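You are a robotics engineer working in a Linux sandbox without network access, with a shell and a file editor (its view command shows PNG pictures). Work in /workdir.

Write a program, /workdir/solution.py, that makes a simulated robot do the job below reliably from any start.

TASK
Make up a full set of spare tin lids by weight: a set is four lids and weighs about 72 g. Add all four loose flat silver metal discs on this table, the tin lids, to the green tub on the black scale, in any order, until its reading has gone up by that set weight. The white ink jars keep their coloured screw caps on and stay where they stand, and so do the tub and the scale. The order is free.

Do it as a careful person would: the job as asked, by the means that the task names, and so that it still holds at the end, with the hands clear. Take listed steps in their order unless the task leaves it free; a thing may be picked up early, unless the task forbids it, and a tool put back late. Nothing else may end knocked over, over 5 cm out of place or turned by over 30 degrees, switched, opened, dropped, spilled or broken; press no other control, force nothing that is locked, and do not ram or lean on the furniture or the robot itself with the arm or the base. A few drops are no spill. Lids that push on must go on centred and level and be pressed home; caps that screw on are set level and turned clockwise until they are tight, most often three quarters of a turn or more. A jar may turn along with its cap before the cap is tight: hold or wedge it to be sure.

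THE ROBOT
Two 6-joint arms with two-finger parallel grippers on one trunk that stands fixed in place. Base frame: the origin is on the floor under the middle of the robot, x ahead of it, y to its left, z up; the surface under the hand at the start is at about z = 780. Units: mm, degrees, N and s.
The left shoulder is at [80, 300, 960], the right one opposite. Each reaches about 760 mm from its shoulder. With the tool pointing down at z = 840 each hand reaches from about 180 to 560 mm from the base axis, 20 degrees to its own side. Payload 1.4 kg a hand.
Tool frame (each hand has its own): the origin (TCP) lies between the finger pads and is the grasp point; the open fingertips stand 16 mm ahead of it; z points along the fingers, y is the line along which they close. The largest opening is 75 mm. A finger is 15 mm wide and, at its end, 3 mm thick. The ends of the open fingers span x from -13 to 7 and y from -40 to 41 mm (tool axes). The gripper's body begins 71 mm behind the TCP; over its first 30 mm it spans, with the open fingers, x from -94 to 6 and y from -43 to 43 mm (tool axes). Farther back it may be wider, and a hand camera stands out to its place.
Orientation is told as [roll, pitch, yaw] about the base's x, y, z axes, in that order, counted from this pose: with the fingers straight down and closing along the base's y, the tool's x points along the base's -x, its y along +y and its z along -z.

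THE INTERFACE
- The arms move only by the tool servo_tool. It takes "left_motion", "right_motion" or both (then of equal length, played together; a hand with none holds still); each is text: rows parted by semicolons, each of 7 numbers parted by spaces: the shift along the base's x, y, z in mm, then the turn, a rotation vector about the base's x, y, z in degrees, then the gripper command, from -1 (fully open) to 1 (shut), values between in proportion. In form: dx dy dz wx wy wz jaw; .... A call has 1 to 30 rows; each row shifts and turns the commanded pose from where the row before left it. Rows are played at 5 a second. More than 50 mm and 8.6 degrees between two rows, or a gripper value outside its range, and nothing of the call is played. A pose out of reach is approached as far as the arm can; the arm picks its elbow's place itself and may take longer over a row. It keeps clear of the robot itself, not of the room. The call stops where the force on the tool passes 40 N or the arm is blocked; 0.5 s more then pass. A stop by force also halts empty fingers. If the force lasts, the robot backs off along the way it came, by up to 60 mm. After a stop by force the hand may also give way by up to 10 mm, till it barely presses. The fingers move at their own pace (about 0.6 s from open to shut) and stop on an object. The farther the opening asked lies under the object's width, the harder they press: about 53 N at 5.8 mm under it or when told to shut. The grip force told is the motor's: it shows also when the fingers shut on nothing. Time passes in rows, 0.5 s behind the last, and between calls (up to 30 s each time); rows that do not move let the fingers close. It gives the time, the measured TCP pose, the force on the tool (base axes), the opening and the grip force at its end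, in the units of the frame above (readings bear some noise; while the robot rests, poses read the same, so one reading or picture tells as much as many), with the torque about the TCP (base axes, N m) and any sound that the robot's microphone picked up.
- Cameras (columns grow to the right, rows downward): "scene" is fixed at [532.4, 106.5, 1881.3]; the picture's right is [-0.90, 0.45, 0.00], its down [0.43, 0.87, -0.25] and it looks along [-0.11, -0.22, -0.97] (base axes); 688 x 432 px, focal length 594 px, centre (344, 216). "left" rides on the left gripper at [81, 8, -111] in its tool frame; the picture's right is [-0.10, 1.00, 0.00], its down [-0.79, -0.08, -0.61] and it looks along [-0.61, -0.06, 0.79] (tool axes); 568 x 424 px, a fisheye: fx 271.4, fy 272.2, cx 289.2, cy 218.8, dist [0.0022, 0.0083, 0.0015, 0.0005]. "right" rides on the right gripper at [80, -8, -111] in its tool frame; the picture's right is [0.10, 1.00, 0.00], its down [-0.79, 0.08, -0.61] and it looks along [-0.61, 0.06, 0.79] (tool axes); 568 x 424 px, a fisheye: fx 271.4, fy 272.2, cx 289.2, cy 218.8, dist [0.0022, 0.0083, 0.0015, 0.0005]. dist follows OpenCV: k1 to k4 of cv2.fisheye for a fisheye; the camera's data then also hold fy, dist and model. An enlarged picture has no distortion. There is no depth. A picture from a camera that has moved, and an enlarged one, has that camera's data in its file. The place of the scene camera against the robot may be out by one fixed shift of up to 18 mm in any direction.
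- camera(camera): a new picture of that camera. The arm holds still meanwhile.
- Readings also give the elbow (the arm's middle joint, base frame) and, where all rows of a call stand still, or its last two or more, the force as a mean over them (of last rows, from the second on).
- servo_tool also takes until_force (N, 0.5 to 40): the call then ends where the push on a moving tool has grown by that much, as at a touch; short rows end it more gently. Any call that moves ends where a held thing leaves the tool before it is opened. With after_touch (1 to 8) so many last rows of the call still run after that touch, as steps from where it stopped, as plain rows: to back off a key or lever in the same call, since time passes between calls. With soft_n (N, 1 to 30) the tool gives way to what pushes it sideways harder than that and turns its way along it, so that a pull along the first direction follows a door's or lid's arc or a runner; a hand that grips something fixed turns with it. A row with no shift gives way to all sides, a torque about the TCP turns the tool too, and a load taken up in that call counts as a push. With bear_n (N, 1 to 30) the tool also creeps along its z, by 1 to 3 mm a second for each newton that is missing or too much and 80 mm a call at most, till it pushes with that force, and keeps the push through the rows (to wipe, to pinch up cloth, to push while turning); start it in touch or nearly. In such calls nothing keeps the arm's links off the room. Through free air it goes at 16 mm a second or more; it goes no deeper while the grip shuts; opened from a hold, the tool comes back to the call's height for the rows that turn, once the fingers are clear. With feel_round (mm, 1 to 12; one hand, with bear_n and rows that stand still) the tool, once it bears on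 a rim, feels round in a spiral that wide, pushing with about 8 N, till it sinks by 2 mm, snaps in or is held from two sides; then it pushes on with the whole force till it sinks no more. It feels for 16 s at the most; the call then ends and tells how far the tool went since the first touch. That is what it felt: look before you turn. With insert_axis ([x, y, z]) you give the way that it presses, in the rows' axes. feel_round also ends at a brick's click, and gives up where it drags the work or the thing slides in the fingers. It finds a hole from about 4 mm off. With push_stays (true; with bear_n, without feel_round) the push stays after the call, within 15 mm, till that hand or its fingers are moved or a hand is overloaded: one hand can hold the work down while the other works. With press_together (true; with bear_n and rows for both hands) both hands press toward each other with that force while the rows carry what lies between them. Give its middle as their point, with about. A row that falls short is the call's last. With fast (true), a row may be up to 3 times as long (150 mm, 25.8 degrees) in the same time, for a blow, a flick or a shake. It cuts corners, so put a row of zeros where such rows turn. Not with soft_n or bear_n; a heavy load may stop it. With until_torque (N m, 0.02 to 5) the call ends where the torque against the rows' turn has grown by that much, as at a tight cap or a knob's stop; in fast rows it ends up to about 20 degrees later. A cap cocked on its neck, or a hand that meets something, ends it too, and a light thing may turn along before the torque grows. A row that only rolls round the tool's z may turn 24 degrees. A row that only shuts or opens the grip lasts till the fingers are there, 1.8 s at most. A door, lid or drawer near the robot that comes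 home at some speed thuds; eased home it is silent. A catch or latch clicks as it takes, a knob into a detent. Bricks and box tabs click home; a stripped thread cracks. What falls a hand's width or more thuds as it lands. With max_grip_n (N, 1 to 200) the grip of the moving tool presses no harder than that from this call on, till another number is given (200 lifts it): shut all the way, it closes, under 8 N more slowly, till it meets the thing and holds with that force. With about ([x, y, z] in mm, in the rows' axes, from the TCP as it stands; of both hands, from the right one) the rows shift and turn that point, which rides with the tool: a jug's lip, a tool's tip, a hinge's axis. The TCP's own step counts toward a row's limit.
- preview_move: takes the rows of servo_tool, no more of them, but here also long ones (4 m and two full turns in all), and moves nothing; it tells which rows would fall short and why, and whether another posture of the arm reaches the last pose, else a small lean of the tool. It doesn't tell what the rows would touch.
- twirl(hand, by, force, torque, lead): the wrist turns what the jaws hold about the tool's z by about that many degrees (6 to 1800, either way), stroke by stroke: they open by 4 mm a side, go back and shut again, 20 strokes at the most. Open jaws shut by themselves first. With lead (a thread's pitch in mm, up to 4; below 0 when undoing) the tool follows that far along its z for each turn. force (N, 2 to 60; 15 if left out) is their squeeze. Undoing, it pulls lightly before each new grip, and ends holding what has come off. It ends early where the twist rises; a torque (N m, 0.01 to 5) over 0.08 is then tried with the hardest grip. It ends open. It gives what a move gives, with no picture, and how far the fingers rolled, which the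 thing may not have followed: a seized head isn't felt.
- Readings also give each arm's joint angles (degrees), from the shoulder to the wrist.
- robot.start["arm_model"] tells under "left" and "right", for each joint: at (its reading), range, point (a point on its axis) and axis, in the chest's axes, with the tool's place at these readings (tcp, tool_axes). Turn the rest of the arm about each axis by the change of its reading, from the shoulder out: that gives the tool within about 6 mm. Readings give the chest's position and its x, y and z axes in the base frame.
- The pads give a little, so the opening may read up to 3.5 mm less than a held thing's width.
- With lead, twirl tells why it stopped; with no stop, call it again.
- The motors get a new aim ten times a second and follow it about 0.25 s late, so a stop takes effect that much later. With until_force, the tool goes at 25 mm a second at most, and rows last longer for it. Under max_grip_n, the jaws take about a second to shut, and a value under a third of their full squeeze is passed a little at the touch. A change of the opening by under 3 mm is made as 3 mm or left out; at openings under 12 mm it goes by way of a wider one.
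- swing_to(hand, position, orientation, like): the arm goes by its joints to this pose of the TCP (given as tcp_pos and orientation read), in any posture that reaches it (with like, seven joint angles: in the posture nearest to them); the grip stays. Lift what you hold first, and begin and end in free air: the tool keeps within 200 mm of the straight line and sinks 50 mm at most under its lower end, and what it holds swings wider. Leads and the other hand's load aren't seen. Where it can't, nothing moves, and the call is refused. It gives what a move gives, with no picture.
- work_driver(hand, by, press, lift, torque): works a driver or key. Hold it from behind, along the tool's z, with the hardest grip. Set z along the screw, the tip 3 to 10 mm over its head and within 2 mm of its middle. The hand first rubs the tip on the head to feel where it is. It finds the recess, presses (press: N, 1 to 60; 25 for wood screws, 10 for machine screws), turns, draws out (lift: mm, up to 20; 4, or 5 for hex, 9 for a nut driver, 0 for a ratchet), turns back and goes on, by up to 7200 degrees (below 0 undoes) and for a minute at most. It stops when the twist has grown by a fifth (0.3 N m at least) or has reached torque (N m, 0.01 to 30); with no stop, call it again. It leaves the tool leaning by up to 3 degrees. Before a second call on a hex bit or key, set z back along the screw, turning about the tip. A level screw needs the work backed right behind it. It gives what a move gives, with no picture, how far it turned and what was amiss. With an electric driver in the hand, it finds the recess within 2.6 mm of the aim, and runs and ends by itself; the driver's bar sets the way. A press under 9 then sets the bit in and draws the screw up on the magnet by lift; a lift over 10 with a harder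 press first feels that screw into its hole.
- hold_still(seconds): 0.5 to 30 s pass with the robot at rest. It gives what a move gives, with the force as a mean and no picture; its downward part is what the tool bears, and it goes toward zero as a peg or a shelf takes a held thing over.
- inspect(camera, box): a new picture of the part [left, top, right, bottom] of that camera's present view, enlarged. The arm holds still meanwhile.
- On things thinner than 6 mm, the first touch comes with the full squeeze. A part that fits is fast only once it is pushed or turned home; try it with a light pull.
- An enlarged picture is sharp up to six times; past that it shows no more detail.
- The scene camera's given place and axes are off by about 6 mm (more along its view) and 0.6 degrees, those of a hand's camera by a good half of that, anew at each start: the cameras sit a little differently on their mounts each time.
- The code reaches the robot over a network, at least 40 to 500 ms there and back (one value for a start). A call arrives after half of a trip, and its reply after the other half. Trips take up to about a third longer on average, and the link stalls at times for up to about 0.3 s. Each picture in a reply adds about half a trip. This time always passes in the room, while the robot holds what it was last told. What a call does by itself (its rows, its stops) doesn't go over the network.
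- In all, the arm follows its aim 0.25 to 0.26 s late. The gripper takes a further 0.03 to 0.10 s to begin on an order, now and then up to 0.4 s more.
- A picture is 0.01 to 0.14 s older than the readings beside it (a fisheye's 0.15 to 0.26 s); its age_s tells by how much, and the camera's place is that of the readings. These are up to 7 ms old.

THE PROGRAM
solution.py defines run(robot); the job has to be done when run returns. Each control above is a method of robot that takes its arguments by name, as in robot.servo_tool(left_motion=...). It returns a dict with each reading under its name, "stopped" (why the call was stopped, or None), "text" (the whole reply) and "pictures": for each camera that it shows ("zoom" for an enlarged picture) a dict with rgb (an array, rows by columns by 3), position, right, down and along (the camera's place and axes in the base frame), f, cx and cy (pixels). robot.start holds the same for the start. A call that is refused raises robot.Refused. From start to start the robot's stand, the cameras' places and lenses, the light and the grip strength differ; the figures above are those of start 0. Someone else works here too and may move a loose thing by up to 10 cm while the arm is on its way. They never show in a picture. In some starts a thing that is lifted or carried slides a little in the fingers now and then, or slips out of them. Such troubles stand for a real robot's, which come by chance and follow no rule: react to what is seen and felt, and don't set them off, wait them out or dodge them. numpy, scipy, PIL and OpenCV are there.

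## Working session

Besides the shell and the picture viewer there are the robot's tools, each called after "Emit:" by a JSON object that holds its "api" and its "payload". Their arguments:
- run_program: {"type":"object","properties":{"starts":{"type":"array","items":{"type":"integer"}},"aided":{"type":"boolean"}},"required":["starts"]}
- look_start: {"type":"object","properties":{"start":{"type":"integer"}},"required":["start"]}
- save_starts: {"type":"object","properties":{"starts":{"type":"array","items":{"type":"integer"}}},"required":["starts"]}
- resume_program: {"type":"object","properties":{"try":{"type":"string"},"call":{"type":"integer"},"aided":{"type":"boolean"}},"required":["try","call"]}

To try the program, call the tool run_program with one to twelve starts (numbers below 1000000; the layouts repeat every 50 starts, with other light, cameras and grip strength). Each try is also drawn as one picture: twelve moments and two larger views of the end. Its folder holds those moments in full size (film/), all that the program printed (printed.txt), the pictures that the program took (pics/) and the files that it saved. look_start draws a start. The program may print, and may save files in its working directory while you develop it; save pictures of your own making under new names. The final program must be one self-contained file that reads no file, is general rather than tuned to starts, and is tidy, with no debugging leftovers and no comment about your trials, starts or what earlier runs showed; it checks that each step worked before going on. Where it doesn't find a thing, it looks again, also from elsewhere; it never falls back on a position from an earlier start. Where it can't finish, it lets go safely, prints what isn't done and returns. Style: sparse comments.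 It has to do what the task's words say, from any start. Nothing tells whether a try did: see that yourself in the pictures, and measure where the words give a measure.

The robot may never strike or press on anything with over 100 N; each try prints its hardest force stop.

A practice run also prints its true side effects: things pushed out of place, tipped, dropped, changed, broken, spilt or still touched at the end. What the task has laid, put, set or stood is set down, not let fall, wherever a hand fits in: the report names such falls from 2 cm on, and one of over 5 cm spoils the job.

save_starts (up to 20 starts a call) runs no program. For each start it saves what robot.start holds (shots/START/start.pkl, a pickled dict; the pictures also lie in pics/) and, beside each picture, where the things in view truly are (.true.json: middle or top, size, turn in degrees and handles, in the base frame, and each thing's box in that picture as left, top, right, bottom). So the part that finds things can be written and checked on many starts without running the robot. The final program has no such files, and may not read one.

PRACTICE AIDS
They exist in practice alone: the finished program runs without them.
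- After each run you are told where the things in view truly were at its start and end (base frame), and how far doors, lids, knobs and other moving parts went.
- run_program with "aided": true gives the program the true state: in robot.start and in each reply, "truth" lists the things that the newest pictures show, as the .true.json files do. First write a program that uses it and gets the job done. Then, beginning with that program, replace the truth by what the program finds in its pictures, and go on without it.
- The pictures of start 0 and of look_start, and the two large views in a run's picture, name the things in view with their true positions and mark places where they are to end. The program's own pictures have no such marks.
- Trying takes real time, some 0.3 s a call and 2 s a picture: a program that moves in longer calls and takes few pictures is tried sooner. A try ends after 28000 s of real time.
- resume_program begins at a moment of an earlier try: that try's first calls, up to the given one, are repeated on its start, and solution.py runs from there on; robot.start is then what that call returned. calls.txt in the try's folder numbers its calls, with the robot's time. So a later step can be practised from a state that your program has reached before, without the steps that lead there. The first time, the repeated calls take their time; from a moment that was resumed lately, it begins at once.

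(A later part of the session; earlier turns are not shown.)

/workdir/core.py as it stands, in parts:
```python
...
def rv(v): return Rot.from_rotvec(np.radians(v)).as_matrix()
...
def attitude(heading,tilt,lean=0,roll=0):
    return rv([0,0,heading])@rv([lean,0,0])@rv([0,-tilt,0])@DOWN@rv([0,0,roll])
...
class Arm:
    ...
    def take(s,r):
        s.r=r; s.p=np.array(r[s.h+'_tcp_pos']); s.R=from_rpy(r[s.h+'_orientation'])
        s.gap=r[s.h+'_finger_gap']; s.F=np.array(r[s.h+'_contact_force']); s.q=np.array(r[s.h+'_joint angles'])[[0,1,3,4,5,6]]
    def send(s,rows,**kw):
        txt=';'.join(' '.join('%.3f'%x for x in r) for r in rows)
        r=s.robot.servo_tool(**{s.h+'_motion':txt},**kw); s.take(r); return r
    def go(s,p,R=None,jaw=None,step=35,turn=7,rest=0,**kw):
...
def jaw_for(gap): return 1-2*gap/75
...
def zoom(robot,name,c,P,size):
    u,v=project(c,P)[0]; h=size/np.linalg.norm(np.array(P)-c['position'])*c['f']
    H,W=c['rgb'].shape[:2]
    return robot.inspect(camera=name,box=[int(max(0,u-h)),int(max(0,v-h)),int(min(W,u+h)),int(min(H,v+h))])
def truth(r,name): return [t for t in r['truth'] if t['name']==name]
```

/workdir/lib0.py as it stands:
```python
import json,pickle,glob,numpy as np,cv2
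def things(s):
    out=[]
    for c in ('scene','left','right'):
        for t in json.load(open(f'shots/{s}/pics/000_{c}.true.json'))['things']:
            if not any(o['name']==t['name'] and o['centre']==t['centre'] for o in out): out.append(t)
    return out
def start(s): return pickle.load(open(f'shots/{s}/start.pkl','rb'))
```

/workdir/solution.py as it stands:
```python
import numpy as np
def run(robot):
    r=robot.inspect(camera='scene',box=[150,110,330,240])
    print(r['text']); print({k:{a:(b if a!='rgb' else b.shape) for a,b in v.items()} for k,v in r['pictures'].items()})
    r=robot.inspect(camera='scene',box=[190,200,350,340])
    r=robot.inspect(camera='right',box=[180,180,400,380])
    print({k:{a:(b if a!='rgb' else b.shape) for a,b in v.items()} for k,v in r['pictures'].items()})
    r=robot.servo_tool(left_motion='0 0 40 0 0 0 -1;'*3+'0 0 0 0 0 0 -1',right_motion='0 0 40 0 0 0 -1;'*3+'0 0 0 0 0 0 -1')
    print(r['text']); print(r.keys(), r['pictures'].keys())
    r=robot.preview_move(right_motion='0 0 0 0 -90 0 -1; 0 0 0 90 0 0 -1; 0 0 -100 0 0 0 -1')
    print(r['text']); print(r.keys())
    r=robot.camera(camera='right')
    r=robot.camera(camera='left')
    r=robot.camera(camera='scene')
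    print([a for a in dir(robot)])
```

```bash
cd /workdir; python3 -c "
from lib0 import *
for s in [40, 41, 42, 43, 44, 45, 46, 47, 48, 49, 50, 85, 135, 1030, 1035, 1044, 20037, 500041, 777785, 900012]:
    d=start(s)
    T=things(s)
    tub=[t for t in T if t['name']=='green tub'][0]
    print(s,tub['centre'],sorted((t['centre'][0]-tub['centre'][0],t['centre'][1]-tub['centre'][1]) for t in T if t['name']=='tin lid'),d['left_tcp_pos'],d['right_tcp_pos'],d['pictures']['scene']['position'],d['pictures']['scene']['f'],d['pictures']['left']['f'])
"
cat > exp.py <<'E'
def run(robot):
    R=Arm(robot,'right'); L=Arm(robot,'left')
    R.go([300,-300,990],attitude(0,10))
    L.go([330,300,990],attitude(0,20))
    L.go([330,200,960],attitude(-20,54))
    L.go([350,170,892],attitude(-25,54),rest=2)
    c=robot.camera(camera='left')['pictures']['left']
    zoom(robot,'left',c,[440,100,885],70)
    L.go([350,170,872],attitude(-25,54),rest=2)
    c=robot.camera(camera='left')['pictures']['left']
    zoom(robot,'left',c,[440,100,885],70)
    L.go([350,170,950],attitude(-25,54),rest=2)
    c=robot.camera(camera='left')['pictures']['left']
    zoom(robot,'left',c,[440,100,885],70)
    L.go([350,200,1000],attitude(-25,54))
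    R.go([380,-130,1000],attitude(0,30))
    L.go([380,130,1020],attitude(-80,54),rest=2)
    c=robot.camera(camera='left')['pictures']['left']
    zoom(robot,'left',c,R.p+[-30,0,60],130)
    R.go([380,-130,1000],attitude(0,30),jaw=0.2,rest=3)
    zoom(robot,'left',c,R.p+[-30,0,60],130)
    R.go([380,-130,1000],attitude(0,30,0,-90),rest=2)
    zoom(robot,'left',c,R.p+[-30,0,60],130)
    robot.camera(camera='scene')
    robot.camera(camera='right')
E
cat core.py exp.py > solution.py
cat > show.py <<'E'
import sys,glob,cv2,numpy as np
def montage(fs,out='m0.png',h=480,cols=3):
    ims=[cv2.imread(f) if isinstance(f,str) else f for f in fs]
    ims=[cv2.resize(i,(int(i.shape[1]*h/i.shape[0]),h),interpolation=cv2.INTER_AREA) for i in ims]
    for i,f in zip(ims,fs):
        if isinstance(f,str): cv2.putText(i,f.split('/')[-1][:-4],(4,16),0,0.55,(0,255,255),1)
    rows=[np.hstack(ims[i:i+cols]) for i in range(0,len(ims),cols)]
    W=max(r.shape[1] for r in rows)
    cv2.imwrite(out,np.vstack([np.pad(r,((0,0),(0,W-r.shape[1]),(0,0))) for r in rows]))
if __name__=='__main__':
    d=sys.argv[1]
    if d=='last': d=sorted(glob.glob('runs/*'))[-1]
    else: d=sorted(glob.glob(f'runs/{d}*'))[-1]
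    fs=[]
    for p in sys.argv[4:]: fs+=sorted(glob.glob(f'{d}/pics/{p}*.png')+glob.glob(f'{d}/{p}*.png'))
    print(d,len(fs)); montage(fs,h=int(sys.argv[2]),cols=int(sys.argv[3]))
E
```

```text
40 [568.0, -50.0, 853.0] [(-128.0, -200.0), (-128.0, 200.0), (22.0, -200.0), (22.0, 150.0)] [397.2, 302.7, 885.5] [307.4, -298.1, 884.8] [ 209.1  196.6 1827.1] 485.9 271.4
41 [518.0, -100.0, 853.0] [(-128.0, -200.0), (-128.0, 200.0), (22.0, -200.0), (22.0, 150.0)] [399.2, 300.0, 885.6] [306.7, -299.8, 884.7] [ 657.2   91.  1834.8] 593.5 271.4
42 [568.0, -50.0, 853.0] [(-128.0, -200.0), (-128.0, 200.0), (22.0, -200.0), (22.0, 150.0)] [398.2, 299.6, 885.6] [306.9, -300.8, 884.5] [ 385.7  116.1 1865.6] 578.2 271.4
43 [568.0, -50.0, 853.0] [(-128.0, -200.0), (-128.0, 200.0), (22.0, -200.0), (22.0, 150.0)] [397.3, 302.9, 886.3] [303.2, -301.9, 884.7] [ 140.8   79.5 1825. ] 512.7 271.4
44 [568.0, -50.0, 853.0] [(-128.0, -200.0), (-128.0, 200.0), (22.0, -200.0), (22.0, 150.0)] [392.9, 297.6, 884.6] [305.5, -299.9, 884.0] [ 201.4  -43.3 1845.2] 590.6 271.4
45 [568.0, -50.0, 853.0] [(-128.0, -200.0), (-128.0, 200.0), (22.0, -200.0), (22.0, 150.0)] [399.1, 297.8, 893.8] [306.8, -301.8, 884.6] [ 255.6  -58.2 1856.3] 589.7 271.4
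46 [568.0, -50.0, 853.0] [(-128.0, -200.0), (-128.0, 200.0), (22.0, -200.0), (22.0, 150.0)] [396.0, 299.5, 887.7] [305.7, -297.5, 884.1] [ 359.5   54.6 1871.9] 500.8 271.4
47 [568.0, -50.0, 853.0] [(-128.0, -200.0), (-128.0, 200.0), (22.0, -200.0), (22.0, 150.0)] [398.4, 299.4, 884.6] [306.0, -302.4, 884.3] [ 290.3  -83.  1861.1] 539.1 271.4
48 [568.0, -50.0, 853.0] [(-128.0, -200.0), (-128.0, 200.0), (22.0, -200.0), (22.0, 150.0)] [397.9, 300.3, 885.6] [306.4, -298.7, 884.5] [ 380.9  145.6 1862.3] 577.1 271.4
49 [568.0, -50.0, 853.0] [(-128.0, -200.0), (-128.0, 200.0), (22.0, -200.0), (22.0, 150.0)] [398.7, 300.5, 884.9] [305.0, -300.3, 883.9] [ 214.1   81.2 1847.2] 472.7 271.4
50 [618.0, -100.0, 853.0] [(-128.0, -200.0), (-128.0, 200.0), (22.0, -200.0), (22.0, 150.0)] [396.4, 302.5, 885.5] [397.9, -299.4, 884.5] [ 660.7  175.4 1848.9] 593.5 271.4
85 [518.0, -100.0, 853.0] [(-128.0, -200.0), (-128.0, 200.0), (22.0, -200.0), (22.0, 150.0)] [392.6, 300.7, 886.9] [306.7, -299.4, 884.6] [ 380.1   72.7 1888.8] 593.5 271.4
135 [518.0, -100.0, 853.0] [(-128.0, -200.0), (-128.0, 200.0), (22.0, -200.0), (22.0, 150.0)] [393.3, 300.5, 889.1] [307.5, -299.9, 884.3] [ 677.1   94.3 1827.2] 593.5 271.4
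1030 [618.0, -50.0, 853.0] [(-128.0, -200.0), (-128.0, 200.0), (22.0, -200.0), (22.0, 150.0)] [397.4, 297.4, 886.3] [397.7, -302.5, 885.1] [ 307.5  157.4 1842.7] 472.6 271.4
1035 [518.0, -100.0, 853.0] [(-128.0, -200.0), (-128.0, 200.0), (22.0, -200.0), (22.0, 150.0)] [393.5, 300.6, 889.1] [307.5, -299.8, 884.3] [ 377.8   82.7 1887.6] 593.5 271.4
1044 [568.0, -50.0, 853.0] [(-128.0, -200.0), (-128.0, 200.0), (22.0, -200.0), (22.0, 150.0)] [392.5, 300.2, 890.9] [305.9, -301.7, 884.3] [ 350.4 -112.2 1865.3] 537.6 271.4
20037 [568.0, -50.0, 853.0] [(-128.0, -200.0), (-128.0, 200.0), (22.0, -200.0), (22.0, 150.0)] [396.4, 300.4, 886.9] [306.6, -297.9, 884.5] [ 370.4 -195.9 1851.4] 593.5 271.4
500041 [518.0, -100.0, 853.0] [(-128.0, -200.0), (-128.0, 200.0), (22.0, -200.0), (22.0, 150.0)] [399.5, 299.9, 885.9] [306.1, -299.7, 884.4] [ 453.6  191.3 1861.4] 593.5 271.4
777785 [518.0, -100.0, 853.0] [(-128.0, -200.0), (-128.0, 200.0), (22.0, -200.0), (22.0, 150.0)] [393.3, 302.8, 889.2] [307.4, -299.9, 884.5] [ 226.7   67.4 1878.5] 464.7 271.4
900012 [568.0, 0.0, 853.0] [(-128.0, -200.0), (-128.0, 200.0), (22.0, -200.0), (22.0, 150.0)] [397.9, 300.1, 886.7] [398.8, -303.7, 885.5] [ 228.4  -54.2 1815.7] 519.0 271.4
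```

Emit:
{"api": "run_program", "payload": {"starts": [1], "aided": true}}

```text
start 1: the program ran to its end; ended at 25 s after 23 calls; force stops 0; side effects: none; picture: runs/005_start1/film.png
truly, at the start (base frame, mm): tin lid middle [440.0, 100.0, 892.0], turned -90.0 degrees; green tub middle [568.0, -100.0, 853.0], turned -90.0 degrees; tin lid middle [440.0, -300.0, 892.0], turned -90.0 degrees; tin lid middle [590.0, 50.0, 892.0], turned -90.0 degrees; tin lid middle [590.0, -300.0, 892.0], turned -90.0 degrees; lid middle [440.0, -300.0, 878.0], turned -90.0 degrees; blue ink jar middle [440.0, -300.0, 831.0], turned -90.0 degrees; lid middle [440.0, 100.0, 878.0], turned -90.0 degrees; red ink jar middle [440.0, 100.0, 831.0], turned -90.0 degrees; ink scale tare button middle [464.0, -155.0, 799.0], slid to -0.0 (shut 0.0, open 2.0); red ink pot middle [615.0, 285.0, 828.0], turned -10.0 degrees; black rag middle [634.0, 400.0, 789.0], its own corners [[565.0, 348.0, 780.0], [700.0, 342.0, 780.0], [706.0, 466.0, 780.0], [552.0, 464.0, 784.0]], 74% lying open; lid middle [590.0, -300.0, 878.0], turned -90.0 degrees; green ink jar middle [590.0, -300.0, 831.0], turned -90.0 degrees; lid middle [590.0, 50.0, 878.0], turned -90.0 degrees; yellow ink jar middle [590.0, 50.0, 831.0], turned -90.0 degrees
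truly, at the end (base frame, mm): tin lid middle [440.0, 100.0, 892.0], turned -90.0 degrees; green tub middle [568.0, -100.0, 853.0], turned -90.0 degrees; tin lid middle [440.0, -300.0, 892.0], turned -90.0 degrees; tin lid middle [590.0, 50.0, 892.0], turned -90.0 degrees; tin lid middle [590.0, -300.0, 892.0], turned -90.0 degrees; lid middle [440.0, 100.0, 878.0], turned -90.0 degrees; lid middle [440.0, -300.0, 878.0], turned -90.0 degrees; ink scale tare button middle [464.0, -155.0, 799.0], slid to -0.0 (shut 0.0, open 2.0); red ink jar middle [440.0, 100.0, 831.0], turned -90.0 degrees; blue ink jar middle [440.0, -300.0, 831.0], turned -90.0 degrees; ink scale middle [550.0, -100.0, 789.0], turned -90.0 degrees; lid middle [590.0, 50.0, 878.0], turned -90.0 degrees; lid middle [590.0, -300.0, 878.0], turned -90.0 degrees; yellow ink jar middle [590.0, 50.0, 831.0], turned -90.0 degrees; green ink jar middle [590.0, -300.0, 831.0], turned -90.0 degrees; red ink pot middle [615.0, 285.0, 828.0], turned -10.0 degrees
truly, parts that move: ink scale tare button slides from 0 (shut) to 2 (open) mm: -0 at the start, -0 to -0 on the way, -0 at the end
right go [ 300. -300.  990.] err [-1.3  1.5 -3.5] [-0.   0.6  0.1] F [-0.7  0.7 -2.4] gap 75.0 0.1 q [  0.3  -6.4 108.2  68.8  90.    0.2] None []
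left go [330. 300. 990.] err [3.9 0.  0.3] [ 0.2 -0.6 -0.1] F [ 2.8 -0.7  2.6] gap 75.0 0.1 q [  0.1  -9.  110.5  57.9  90.1  -0.1] None []
left go [330. 200. 960.] err [ 0.8 -0.1  2. ] [-0.1  0.3  0.1] F [4.3 0.3 2.4] gap 75.0 0.1 q [ 20.5 -34.1 146.7  13.7  90.4   0.5] None []
left go [350. 170. 892.] err [1.3 0.2 3.2] [-0.1  0.   0.2] F [ 0.7 -0.3  2.6] gap 75.0 0.0 q [ 23.6 -17.6 155.  -11.4  89.1  -0.6] None []
left go [350. 170. 872.] err [1.5 0.2 3.1] [-0.  -0.   0.3] F [-0.1 -0.3  2.1] gap 75.0 0.1 q [ 23.7 -13.1 157.8 -18.7  89.1  -0.6] None []
left go [350. 170. 950.] err [-2.   1.6 -4. ] [0.3 0.5 0.3] F [ 1.5  1.2 -2.9] gap 75.0 0.1 q [ 23.6 -25.2 146.1   5.7  89.1  -0.7] None []
left go [ 350.  200. 1000.] err [-0.8 -0.6 -4.4] [0.2 0.5 0.2] F [-2.9 -1.6 -4.3] gap 75.0 0.1 q [ 16.1 -29.9 137.   19.8  83.   -5.2] None []
right go [ 380. -130. 1000.] err [-3.1 -2.1 -1.3] [-0.2  0.6  0.2] F [-2.6 -3.  -1.2] gap 75.0 0.0 q [ 31.6   3.7  98.1  52.6 105.   27.9] None []
left go [ 380.  130. 1020.] err [-0.3  1.1 -0.5] [ 0.1 -0.3  0.3] F [-3.5  0.  -2.2] gap 75.0 0.0 q [ 11.7   0.  105.   47.6  41.6 -55.6] None []
right go [ 380. -130. 1000.] err [-2.2 -1.6 -0.9] [-0.1  0.4  0.2] F [-0.9 -2.7 -0.7] gap 29.5 0.1 q [ 31.6   3.7  98.1  52.4 105.   27.9] None []
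right go [ 380. -130. 1000.] err [ 0.4 -0.1 -2.3] [ 0.1  0.7 -0.2] F [2.5 2.7 1.2] gap 29.5 0.0 q [ 41.8   4.4 102.   50.8 109.  -51.8] None []
```

```bash
cd /workdir; python3 show.py last 560 3 '0??_zoom'
```

```text
runs/005_start1 6
```

View /workdir/m0.png

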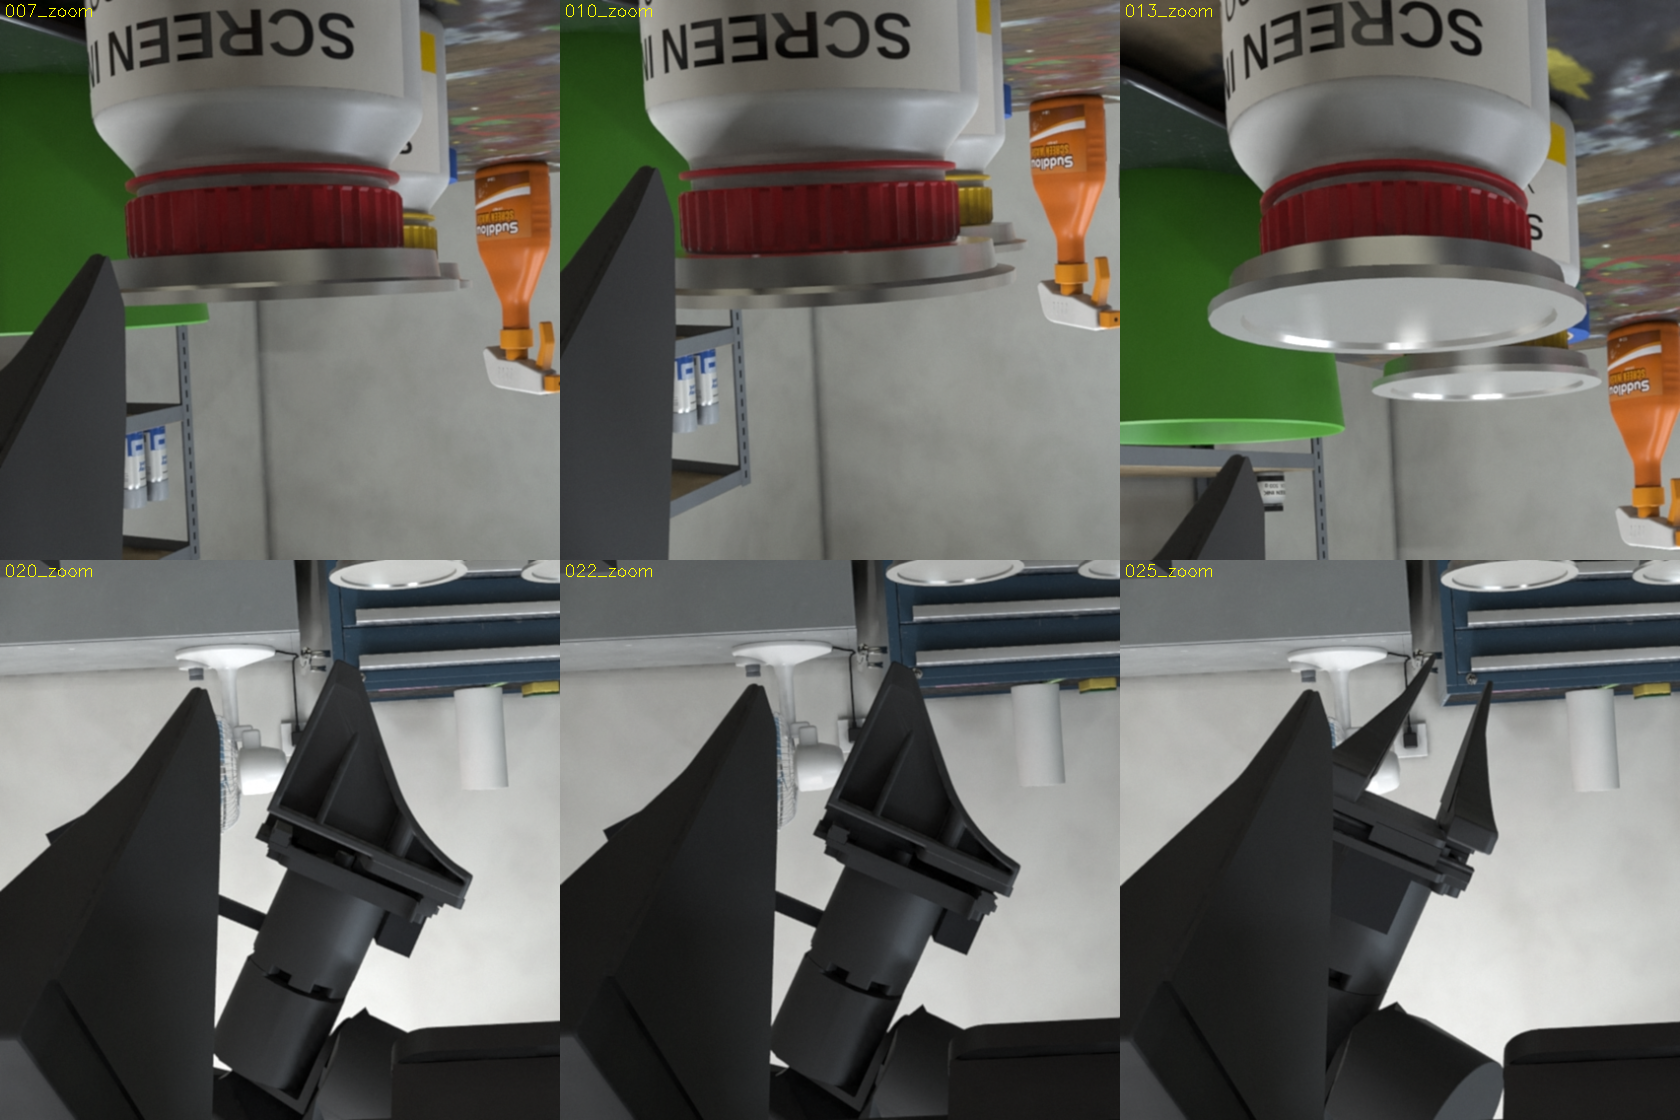

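```bash
cd /workdir; cat > exp.py <<'E'
def pt(r):
    print([ (t['centre'],t['tilt']) for t in truth(r,'tin lid')])
def run(robot):
    L=Arm(robot,'left')
    lid=np.array([440,100,894.]); hd=-28
    A=attitude(hd,25)
    side=A[:,1]
    tip=lid+side*42
    p=tip-A@[0,0,16]
    L.go([350,290,990],attitude(0,20),jaw=jaw_for(36))
    L.go(p+[0,0,40],A,rest=2)
    c=robot.camera(camera='left')['pictures']['left']
    L.go(p+[0,0,15],A,rest=2)
    zoom(robot,'left',c,L.p,60)
    L.go(p+[0,0,-15],A,step=3,until_force=4)
    r=robot.hold_still(seconds=0.5); L.take(r); print(L.p,L.F); pt(r)
    zoom(robot,'left',c,L.p,60)
    r=L.send([[0,0,0,0,0,0,1]]*2,max_grip_n=30); L.jaw=1; print(L.p,L.F,L.gap,r['left_grasp_force']); pt(r)
    zoom(robot,'left',c,L.p,60)
    r=L.send([[0,0,5,0,0,0,1]]*8); print(L.p,L.F,L.gap,r['left_grasp_force']); pt(r)
    r=zoom(robot,'left',c,L.p,80); pt(r)
    r=robot.camera(camera='scene'); pt(r)
E
cat core.py exp.py > solution.py
```

```text
(no output)
```

Emit:
{"api": "run_program", "payload": {"starts": [1], "aided": true}}

```text
start 1: the program ran to its end; ended at 15 s after 13 calls; force stops 0; side effects: none; picture: runs/006_start1/film.png
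truly, at the start (base frame, mm): tin lid middle [440.0, 100.0, 892.0], turned -90.0 degrees; green tub middle [568.0, -100.0, 853.0], turned -90.0 degrees; tin lid middle [440.0, -300.0, 892.0], turned -90.0 degrees; tin lid middle [590.0, 50.0, 892.0], turned -90.0 degrees; tin lid middle [590.0, -300.0, 892.0], turned -90.0 degrees; lid middle [440.0, -300.0, 878.0], turned -90.0 degrees; blue ink jar middle [440.0, -300.0, 831.0], turned -90.0 degrees; lid middle [440.0, 100.0, 878.0], turned -90.0 degrees; red ink jar middle [440.0, 100.0, 831.0], turned -90.0 degrees; ink scale tare button middle [464.0, -155.0, 799.0], slid to -0.0 (shut 0.0, open 2.0); red ink pot middle [615.0, 285.0, 828.0], turned -10.0 degrees; black rag middle [634.0, 400.0, 789.0], its own corners [[565.0, 348.0, 780.0], [700.0, 342.0, 780.0], [706.0, 466.0, 780.0], [552.0, 464.0, 784.0]], 74% lying open; lid middle [590.0, -300.0, 878.0], turned -90.0 degrees; green ink jar middle [590.0, -300.0, 831.0], turned -90.0 degrees; lid middle [590.0, 50.0, 878.0], turned -90.0 degrees; yellow ink jar middle [590.0, 50.0, 831.0], turned -90.0 degrees
truly, at the end (base frame, mm): tin lid middle [439.0, 97.0, 892.0], turned -90.0 degrees; green tub middle [568.0, -100.0, 853.0], turned -90.0 degrees; tin lid middle [440.0, -300.0, 892.0], turned -90.0 degrees; tin lid middle [590.0, 50.0, 892.0], turned -90.0 degrees; tin lid middle [590.0, -300.0, 892.0], turned -90.0 degrees; lid middle [440.0, 100.0, 878.0], turned -90.0 degrees; lid middle [440.0, -300.0, 878.0], turned -90.0 degrees; red ink jar middle [440.0, 100.0, 831.0], turned -90.0 degrees; blue ink jar middle [440.0, -300.0, 831.0], turned -90.0 degrees; lid middle [590.0, 50.0, 878.0], turned -90.0 degrees; yellow ink jar middle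 [590.0, 50.0, 831.0], turned -90.0 degrees; ink scale tare button middle [464.0, -155.0, 799.0], slid to -0.0 (shut 0.0, open 2.0); red ink pot middle [615.0, 285.0, 828.0], turned -10.0 degrees; lid middle [590.0, -300.0, 878.0], turned -90.0 degrees; green ink jar middle [590.0, -300.0, 831.0], turned -90.0 degrees; ink scale middle [550.0, -100.0, 789.0], turned -90.0 degrees
truly, parts that move: ink scale tare button slides from 0 (shut) to 2 (open) mm: -0 at the start, -0 to -0 on the way, -0 at the end
left go [350. 290. 990.] err [2.9 1.9 0.3] [-0.1 -0.3  0.1] F [2.8 0.4 0.2] gap 36.0 0.0 q [  1.6  -4.6 106.6  57.8  90.5   1.6] None []
left go [453.7 140.3 948.5] err [-2.5  2.2  0.1] [-0.   0.3  0.4] F [-4.5  1.8 -1.3] gap 36.0 0.1 q [21.4 20.  89.  46.5 87.3 -5.5] None []
left go [453.7 140.3 923.5] err [0.8 0.8 5.1] [-0.4 -0.5  0.4] F [-0.3 -0.2  2.6] gap 36.0 0.1 q [21.5 20.7 92.8 41.1 87.3 -5.5] None []
left go [453.7 140.3 893.5] err [ 1.6  0.5 18.3] [-0.3 -0.6  0.4] F [ 2.6 -0.7  1.3] gap 36.0 0.0 q [21.5 21.5 95.6 37.3 87.3 -5.5] stopped in row 8 (left hand): the force on the tool changed by as much as was asked; the commanded pose now lies on the row's line, as far along as the tool got []
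[454.1 141.  911.8] [-2.6  0.4 -1.6]
[([440.0, 100.0, 892.0], 0), ([440.0, -300.0, 892.0], 0), ([590.0, 50.0, 892.0], 0), ([590.0, -300.0, 892.0], 0)]
[453.7 140.8 911.9] [ 0.7 -0.1 -0.4] 0.0 9.0
[([439.0, 97.0, 892.0], 0), ([440.0, -300.0, 892.0], 0), ([590.0, 50.0, 892.0], 0), ([590.0, -300.0, 892.0], 0)]
[453.7 141.  944.1] [ 4.7 -1.7 -1.5] 0.0 9.3
[([439.0, 97.0, 892.0], 0), ([440.0, -300.0, 892.0], 0), ([590.0, 50.0, 892.0], 0), ([590.0, -300.0, 892.0], 0)]
[([439.0, 97.0, 892.0], 0), ([440.0, -300.0, 892.0], 0), ([590.0, 50.0, 892.0], 0), ([590.0, -300.0, 892.0], 0)]
[([439.0, 97.0, 892.0], 0), ([440.0, -300.0, 892.0], 0), ([590.0, 50.0, 892.0], 0), ([590.0, -300.0, 892.0], 0)]
```

```bash
cd /workdir; python3 show.py last 500 3 '0??_zoom' '00[1-9]_left'
```

```text
runs/006_start1 5
```

View /workdir/m0.png

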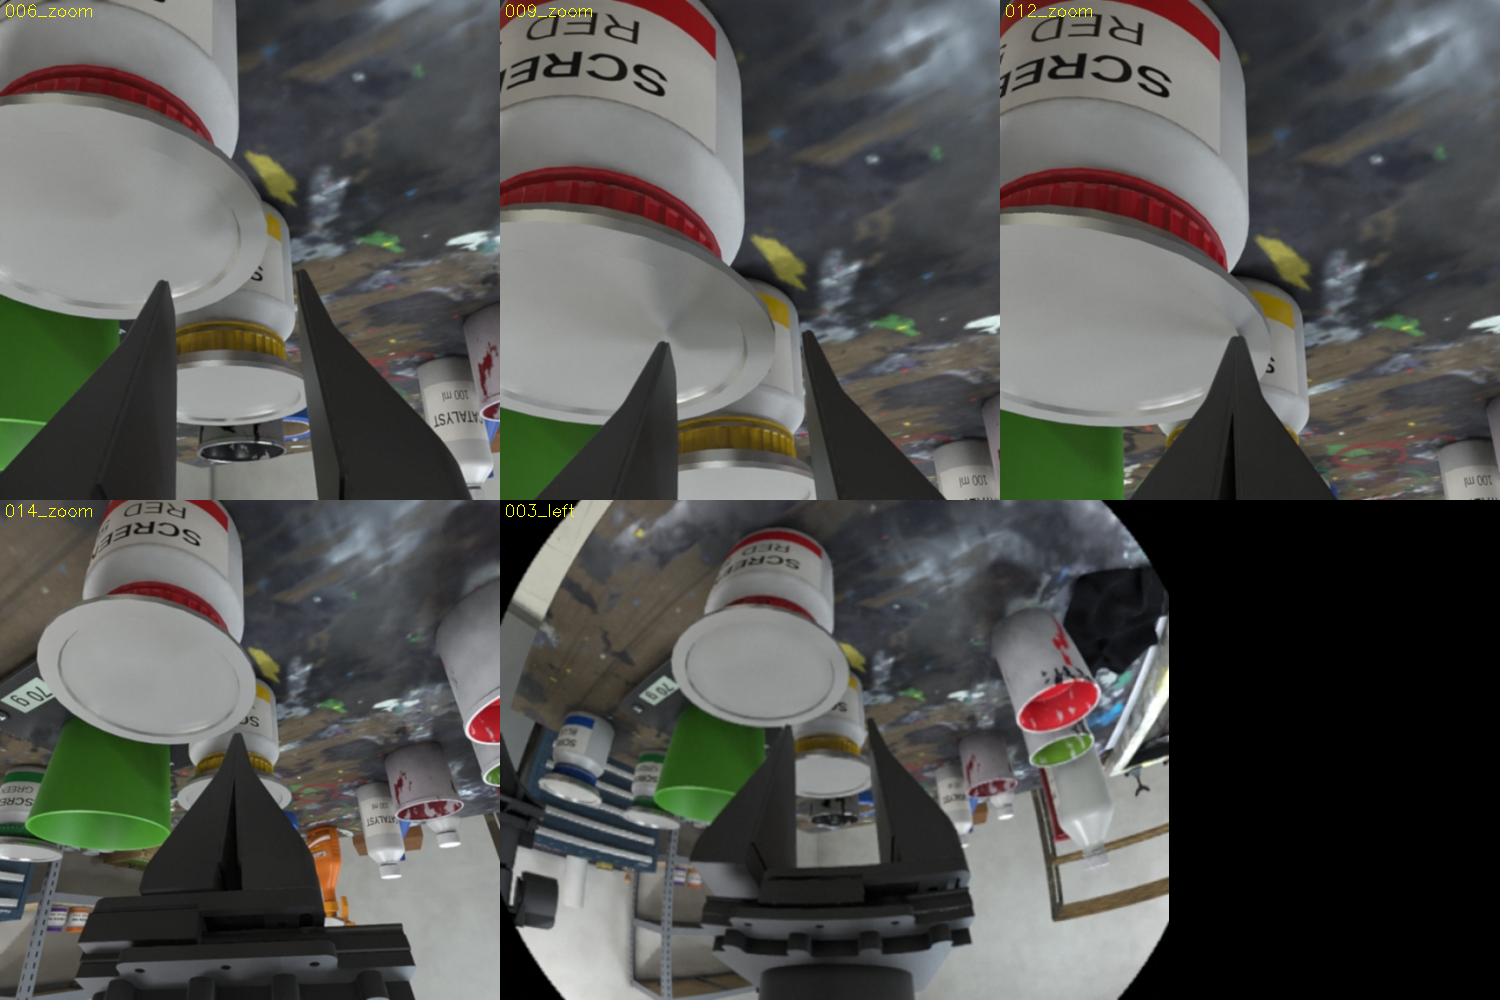

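```bash
cd /workdir; cat > exp.py <<'E'
def pt(r):
    print([ (t['centre'],t['tilt']) for t in truth(r,'tin lid') if t['centre'][1]>70 and t['centre'][0]<520])
def run(robot):
    L=Arm(robot,'left')
    lid=np.array([440,100,894.]); hd=-28
    A=attitude(hd,25)
    side=A[:,1]
    tip=lid+side*42
    p=tip-A@[0,0,16]
    L.go([350,290,990],attitude(0,20),jaw=jaw_for(30))
    L.go(p+[0,0,40],A,rest=2)
    c=robot.camera(camera='left')['pictures']['left']
    for dz in (10,4,0,-3,-6,-9,-12,-15):
        L.go(p+[0,0,dz],A)
    zoom(robot,'left',c,L.p+A@[0,0,12],30)
    for g in (22,16,12,0):
        r=L.send([[0,0,0,0,0,0,jaw_for(g)]]*2); L.jaw=1; print(L.p,L.F,L.gap,r['left_grasp_force']); pt(r)
        zoom(robot,'left',c,L.p+A@[0,0,12],30)
    r=L.send([[0,0,5,0,0,0,1]]*10); print(L.p,L.F,L.gap,r['left_grasp_force']); pt(r)
    r=zoom(robot,'left',c,L.p,80); pt(r)
E
cat core.py exp.py > solution.py
```

```text
(no output)
```

Emit:
{"api": "run_program", "payload": {"starts": [1], "aided": true}}

```text
start 1: the program ran to its end; ended at 21 s after 22 calls; force stops 0; side effects: none; picture: runs/007_start1/film.png
truly, at the start (base frame, mm): tin lid middle [440.0, 100.0, 892.0], turned -90.0 degrees; green tub middle [568.0, -100.0, 853.0], turned -90.0 degrees; tin lid middle [440.0, -300.0, 892.0], turned -90.0 degrees; tin lid middle [590.0, 50.0, 892.0], turned -90.0 degrees; tin lid middle [590.0, -300.0, 892.0], turned -90.0 degrees; lid middle [440.0, -300.0, 878.0], turned -90.0 degrees; blue ink jar middle [440.0, -300.0, 831.0], turned -90.0 degrees; lid middle [440.0, 100.0, 878.0], turned -90.0 degrees; red ink jar middle [440.0, 100.0, 831.0], turned -90.0 degrees; ink scale tare button middle [464.0, -155.0, 799.0], slid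 to -0.0 (shut 0.0, open 2.0); red ink pot middle [615.0, 285.0, 828.0], turned -10.0 degrees; black rag middle [634.0, 400.0, 789.0], its own corners [[565.0, 348.0, 780.0], [700.0, 342.0, 780.0], [706.0, 466.0, 780.0], [552.0, 464.0, 784.0]], 74% lying open; lid middle [590.0, -300.0, 878.0], turned -90.0 degrees; green ink jar middle [590.0, -300.0, 831.0], turned -90.0 degrees; lid middle [590.0, 50.0, 878.0], turned -90.0 degrees; yellow ink jar middle [590.0, 50.0, 831.0], turned -90.0 degrees
truly, at the end (base frame, mm): tin lid middle [443.0, 101.0, 892.0], turned -87.0 degrees; green tub middle [568.0, -100.0, 853.0], turned -90.0 degrees; tin lid middle [440.0, -300.0, 892.0], turned -90.0 degrees; tin lid middle [590.0, 50.0, 892.0], turned -90.0 degrees; tin lid middle [590.0, -300.0, 892.0], turned -90.0 degrees; lid middle [440.0, 100.0, 878.0], turned -91.0 degrees; red ink jar middle [440.0, 100.0, 831.0], turned -91.0 degrees; lid middle [440.0, -300.0, 878.0], turned -90.0 degrees; blue ink jar middle [440.0, -300.0, 831.0], turned -90.0 degrees; lid middle [590.0, 50.0, 878.0], turned -90.0 degrees; yellow ink jar middle [590.0, 50.0, 831.0], turned -90.0 degrees; ink scale tare button middle [464.0, -155.0, 799.0], slid to -0.0 (shut 0.0, open 2.0); red ink pot middle [615.0, 285.0, 828.0], turned -10.0 degrees; lid middle [590.0, -300.0, 878.0], turned -90.0 degrees; green ink jar middle [590.0, -300.0, 831.0], turned -90.0 degrees; ink scale middle [550.0, -100.0, 789.0], turned -90.0 degrees
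truly, parts that move: ink scale tare button slides from 0 (shut) to 2 (open) mm: -0 at the start, -0 to -0 on the way, -0 at the end
left go [350. 290. 990.] err [2.9 1.7 1. ] [ 0.  -0.4  0.1] F [1.9 1.  0.8] gap 30.5 0.0 q [  1.7  -4.7 106.5  57.8  90.7   1.7] None []
left go [453.7 140.3 948.5] err [-3.3  2.2  0.2] [0.1 0.3 0.6] F [-4.6  1.9 -1.3] gap 30.5 0.1 q [21.6 19.8 89.2 46.4 87.6 -5.3] None []
left go [453.7 140.3 918.5] err [1.2 0.5 4.9] [-0.2 -0.7  0.6] F [ 1.2 -0.9  3.6] gap 30.5 0.1 q [21.6 20.9 93.8 39.7 87.6 -5.3] None []
left go [453.7 140.3 912.5] err [1.3 0.6 5.2] [-0.2 -0.6  0.6] F [ 2.  -0.2  1.9] gap 30.5 0.1 q [21.5 21.2 94.6 38.7 87.6 -5.3] None []
left go [453.7 140.3 908.5] err [1.4 0.7 5. ] [-0.2 -0.6  0.6] F [ 2.8 -0.5  2.9] gap 30.5 0.0 q [21.5 21.4 95.3 37.8 87.6 -5.3] None []
left go [453.7 140.3 905.5] err [1.3 1.2 5.9] [-0.2 -0.6  0.6] F [-3.5  1.1  1.6] gap 30.5 0.1 q [21.5 21.4 95.7 37.3 87.6 -5.3] None []
left go [453.7 140.3 902.5] err [1.6 0.8 8.9] [-0.2 -0.7  0.6] F [ 0.5 -0.3  3.9] gap 30.5 0.1 q [21.5 21.4 95.8 37.1 87.6 -5.3] None []
left go [453.7 140.3 899.5] err [ 1.7  0.6 11.5] [-0.2 -0.8  0.3] F [-0.2  0.9  5.4] gap 30.4 0.0 q [21.6 21.4 95.9 37.  87.5 -5.6] None []
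left go [453.7 140.3 896.5] err [ 1.9  0.3 14.4] [-0.3 -0.9  0.3] F [ 1.4 -1.   6.5] gap 30.4 0.1 q [21.6 21.4 96.  36.8 87.5 -5.6] None []
left go [453.7 140.3 893.5] err [ 2.4 -0.2 16.8] [-0.4 -1.1  0.3] F [ 2.9 -0.6  8.3] gap 30.4 0.1 q [21.6 21.3 96.2 36.4 87.5 -5.6] None []
[456.7 137.8 910.7] [1.3 0.4 6.8] 22.7 1.3
[([442.0, 100.0, 892.0], 0)]
[459.4 138.  910.6] [-1.   0.4  6.1] 15.7 0.1
[([441.0, 97.0, 892.0], 0)]
[459.8 137.  910.7] [0.7 0.2 6.8] 11.8 0.5
[([442.0, 98.0, 892.0], 1)]
[461.  136.4 910.6] [-0.4  0.6  5.5] 0.0 39.7
[([444.0, 100.0, 894.0], 3)]
[453.5 140.  937.6] [-1.6  0.8 -2.2] 0.0 39.3
[([443.0, 101.0, 892.0], 0)]
[([443.0, 101.0, 892.0], 0)]
```

```bash
cd /workdir; python3 show.py last 450 3 '0??_zoom'
```

```text
runs/007_start1 6
```

View /workdir/m0.png

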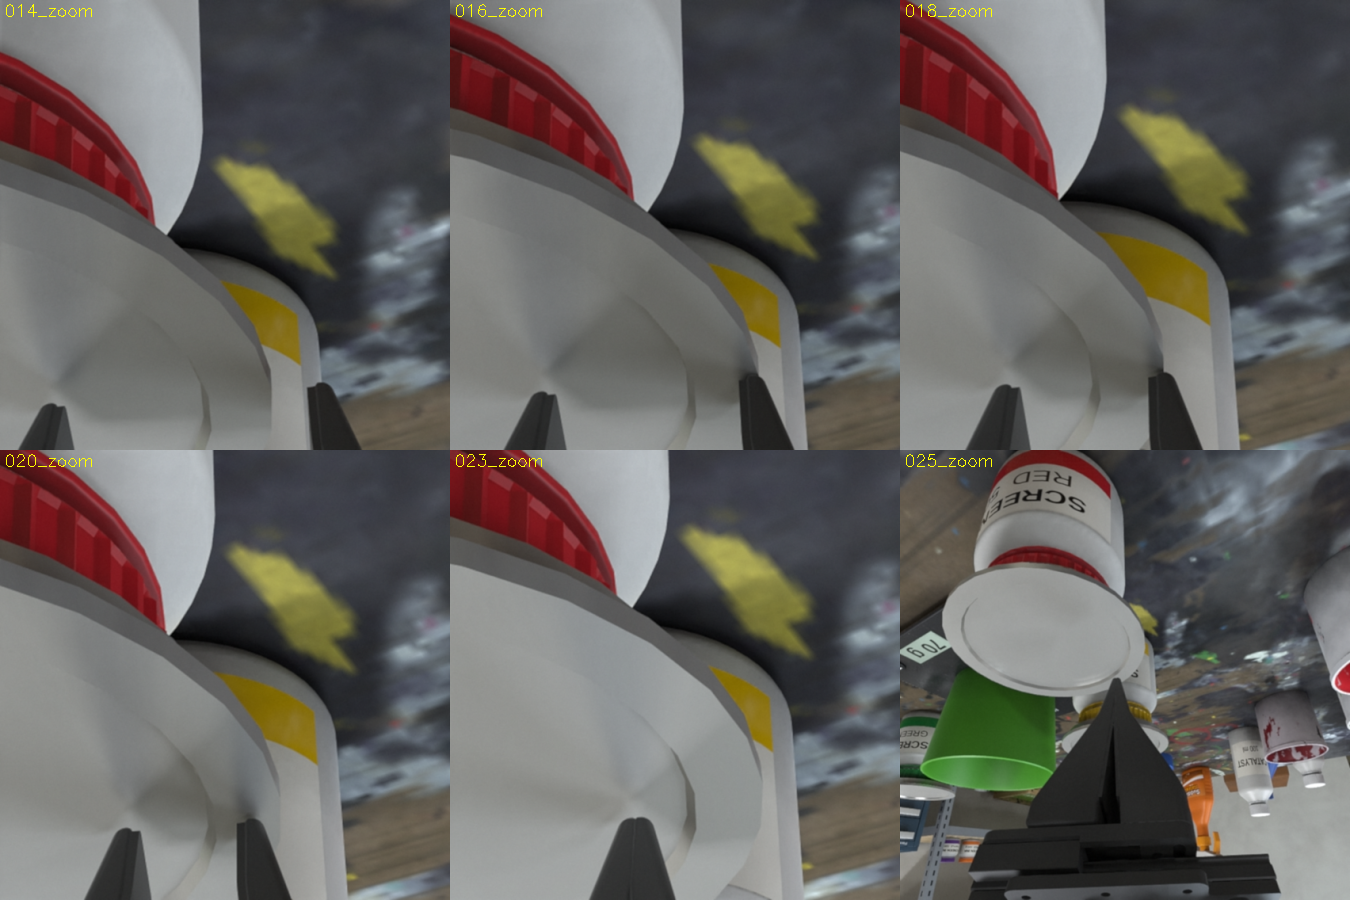

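```bash
cd /workdir; cat > exp.py <<'E'
def pt(r,near):
    print([ (t['centre'],t['tilt']) for t in truth(r,'tin lid') if np.hypot(*(np.array(t['centre'])-near)[:2])<60])
def run(robot):
    R=Arm(robot,'right'); L=Arm(robot,'left')
    R.go([300,-300,990],attitude(0,20))
    L.go([380,300,1000],attitude(0,20))
    for a,lid,hd,roll in ((L,[440,100,891.5],-28,90),(R,[590,-300,891.5],15,90)):
        lid=np.array(lid)
        A=attitude(hd,62,0,roll); fw=rv([0,0,hd])[:,0]
        a.go(a.cp,attitude(hd,62,0,roll))
        c=robot.camera(camera=a.h)['pictures'][a.h]
        zoom(robot,a.h,c,a.p+a.R@[0,0,16],55)
        p=lid-fw*38-A@[0,0,16]
        a.go(p-fw*30+[0,0,70],A,jaw=jaw_for(36),rest=2)
        c=robot.camera(camera=a.h)['pictures'][a.h]
        zoom(robot,a.h,c,lid,100)
        a.go(p-fw*25+[0,0,25],A,jaw=jaw_for(36),rest=2)
        c=robot.camera(camera=a.h)['pictures'][a.h]
        zoom(robot,a.h,c,lid,100)
        robot.camera(camera='scene')
        a.go(p-fw*30+[0,0,100],A)
E
cat core.py exp.py > solution.py
```

```text
(no output)
```

Emit:
{"api": "run_program", "payload": {"starts": [1], "aided": true}}

```text
start 1: the program ran to its end; ended at 25 s after 24 calls; force stops 0; side effects: none; picture: runs/008_start1/film.png
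truly, at the start (base frame, mm): tin lid middle [440.0, 100.0, 892.0], turned -90.0 degrees; green tub middle [568.0, -100.0, 853.0], turned -90.0 degrees; tin lid middle [440.0, -300.0, 892.0], turned -90.0 degrees; tin lid middle [590.0, 50.0, 892.0], turned -90.0 degrees; tin lid middle [590.0, -300.0, 892.0], turned -90.0 degrees; lid middle [440.0, -300.0, 878.0], turned -90.0 degrees; blue ink jar middle [440.0, -300.0, 831.0], turned -90.0 degrees; lid middle [440.0, 100.0, 878.0], turned -90.0 degrees; red ink jar middle [440.0, 100.0, 831.0], turned -90.0 degrees; ink scale tare button middle [464.0, -155.0, 799.0], slid to -0.0 (shut 0.0, open 2.0); red ink pot middle [615.0, 285.0, 828.0], turned -10.0 degrees; black rag middle [634.0, 400.0, 789.0], its own corners [[565.0, 348.0, 780.0], [700.0, 342.0, 780.0], [706.0, 466.0, 780.0], [552.0, 464.0, 784.0]], 74% lying open; lid middle [590.0, -300.0, 878.0], turned -90.0 degrees; green ink jar middle [590.0, -300.0, 831.0], turned -90.0 degrees; lid middle [590.0, 50.0, 878.0], turned -90.0 degrees; yellow ink jar middle [590.0, 50.0, 831.0], turned -90.0 degrees
truly, at the end (base frame, mm): tin lid middle [440.0, 100.0, 892.0], turned -90.0 degrees; green tub middle [568.0, -100.0, 853.0], turned -90.0 degrees; tin lid middle [440.0, -300.0, 892.0], turned -90.0 degrees; tin lid middle [590.0, 50.0, 892.0], turned -90.0 degrees; tin lid middle [590.0, -300.0, 892.0], turned -90.0 degrees; lid middle [590.0, -300.0, 878.0], turned -90.0 degrees; lid middle [440.0, 100.0, 878.0], turned -90.0 degrees; blue ink jar middle [440.0, -300.0, 831.0], turned -90.0 degrees; green ink jar middle [590.0, -300.0, 831.0], turned -90.0 degrees; red ink jar middle [440.0, 100.0, 831.0], turned -90.0 degrees; ink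 scale tare button middle [464.0, -155.0, 799.0], slid to -0.0 (shut 0.0, open 2.0); lid middle [590.0, 50.0, 878.0], turned -90.0 degrees; ink scale middle [550.0, -100.0, 789.0], turned -90.0 degrees; yellow ink jar middle [590.0, 50.0, 831.0], turned -90.0 degrees; red ink pot middle [615.0, 285.0, 828.0], turned -10.0 degrees; black rag middle [634.0, 400.0, 789.0], its own corners [[565.0, 348.0, 780.0], [700.0, 342.0, 780.0], [706.0, 466.0, 780.0], [552.0, 464.0, 784.0]], 74% lying open
truly, parts that move: ink scale tare button slides from 0 (shut) to 2 (open) mm: -0 at the start, -0 to -0 on the way, -0 at the end
right go [ 300. -300.  990.] err [-1.6  1.4 -3.9] [0.  0.7 0. ] F [ 0.5  0.5 -2.7] gap 75.0 0.1 q [  0.3 -15.7 116.5  59.9  90.1   0.3] None []
left go [ 380.  300. 1000.] err [ 2.1  0.4 -2. ] [ 0.2  0.2 -0. ] F [ 0.6 -1.  -0.6] gap 75.0 0.1 q [ 0.   2.2 98.1 59.8 90.1 -0.1] None []
left go [ 380.  300. 1000.] err [ 0.6 -0.4  3.5] [-0.1  0.   0.1] F [ 0.3 -2.6  3.4] gap 75.0 0.1 q [  -9.8  -36.2  151.4    8.7   57.3 -109.9] None []
left go [367.5 138.6 969. ] err [-3.4  2.9 -6.1] [ 0.8  1.1 -0.2] F [-3.3  2.  -1.2] gap 36.0 0.1 q [ 39.7 -23.  155.8 -13.  100.2 -84.5] None []
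left go [371.9 136.2 924. ] err [ 0.8 -0.7  2.9] [-0.2 -0.1  0. ] F [-0.2 -0.7  1.8] gap 36.0 0.0 q [ 39.6 -11.5 160.4 -30.6 100.2 -84.4] None []
left go [367.5 138.6 999. ] err [-1.5  1.7 -4. ] [ 0.3  0.4 -0.1] F [-2.4  1.6 -3.4] gap 36.0 0.1 q [ 39.7 -26.8 150.4  -4.6 100.2 -84.5] None []
right go [ 300. -300.  990.] err [ 0.  -0.1  0.6] [-0.4  0.1  0.1] F [ 2.3 -1.5  2.4] gap 75.0 0.0 q [-36.1 -46.5 155.8  21.1  46.8  59.4] None []
right go [ 510.7 -321.3  969. ] err [-3.5  1.1 -1.9] [0.3 0.2 0.3] F [-3.7  0.  -0.4] gap 36.0 0.0 q [-17.8   8.4 128.  -13.9  61.1  73.2] None []
right go [ 515.5 -320.   924. ] err [ 0.6 -1.   5. ] [-0.  -0.7  0.3] F [-0.2 -1.1  2. ] gap 36.0 0.0 q [-17.5  15.7 130.4 -24.5  61.3  73.4] None []
right go [ 510.7 -321.3  999. ] err [-1.5  1.9 -7.4] [0.4 0.9 0.3] F [ 0.1  1.2 -5.3] gap 36.0 0.0 q [-17.5   6.  123.9  -6.6  61.3  73.3] None []
```

```bash
cd /workdir; python3 show.py last 420 4 '0??_zoom' '0[0-9][1-9]_scene' '0[1-9]0_scene'
```

```text
runs/008_start1 8
```

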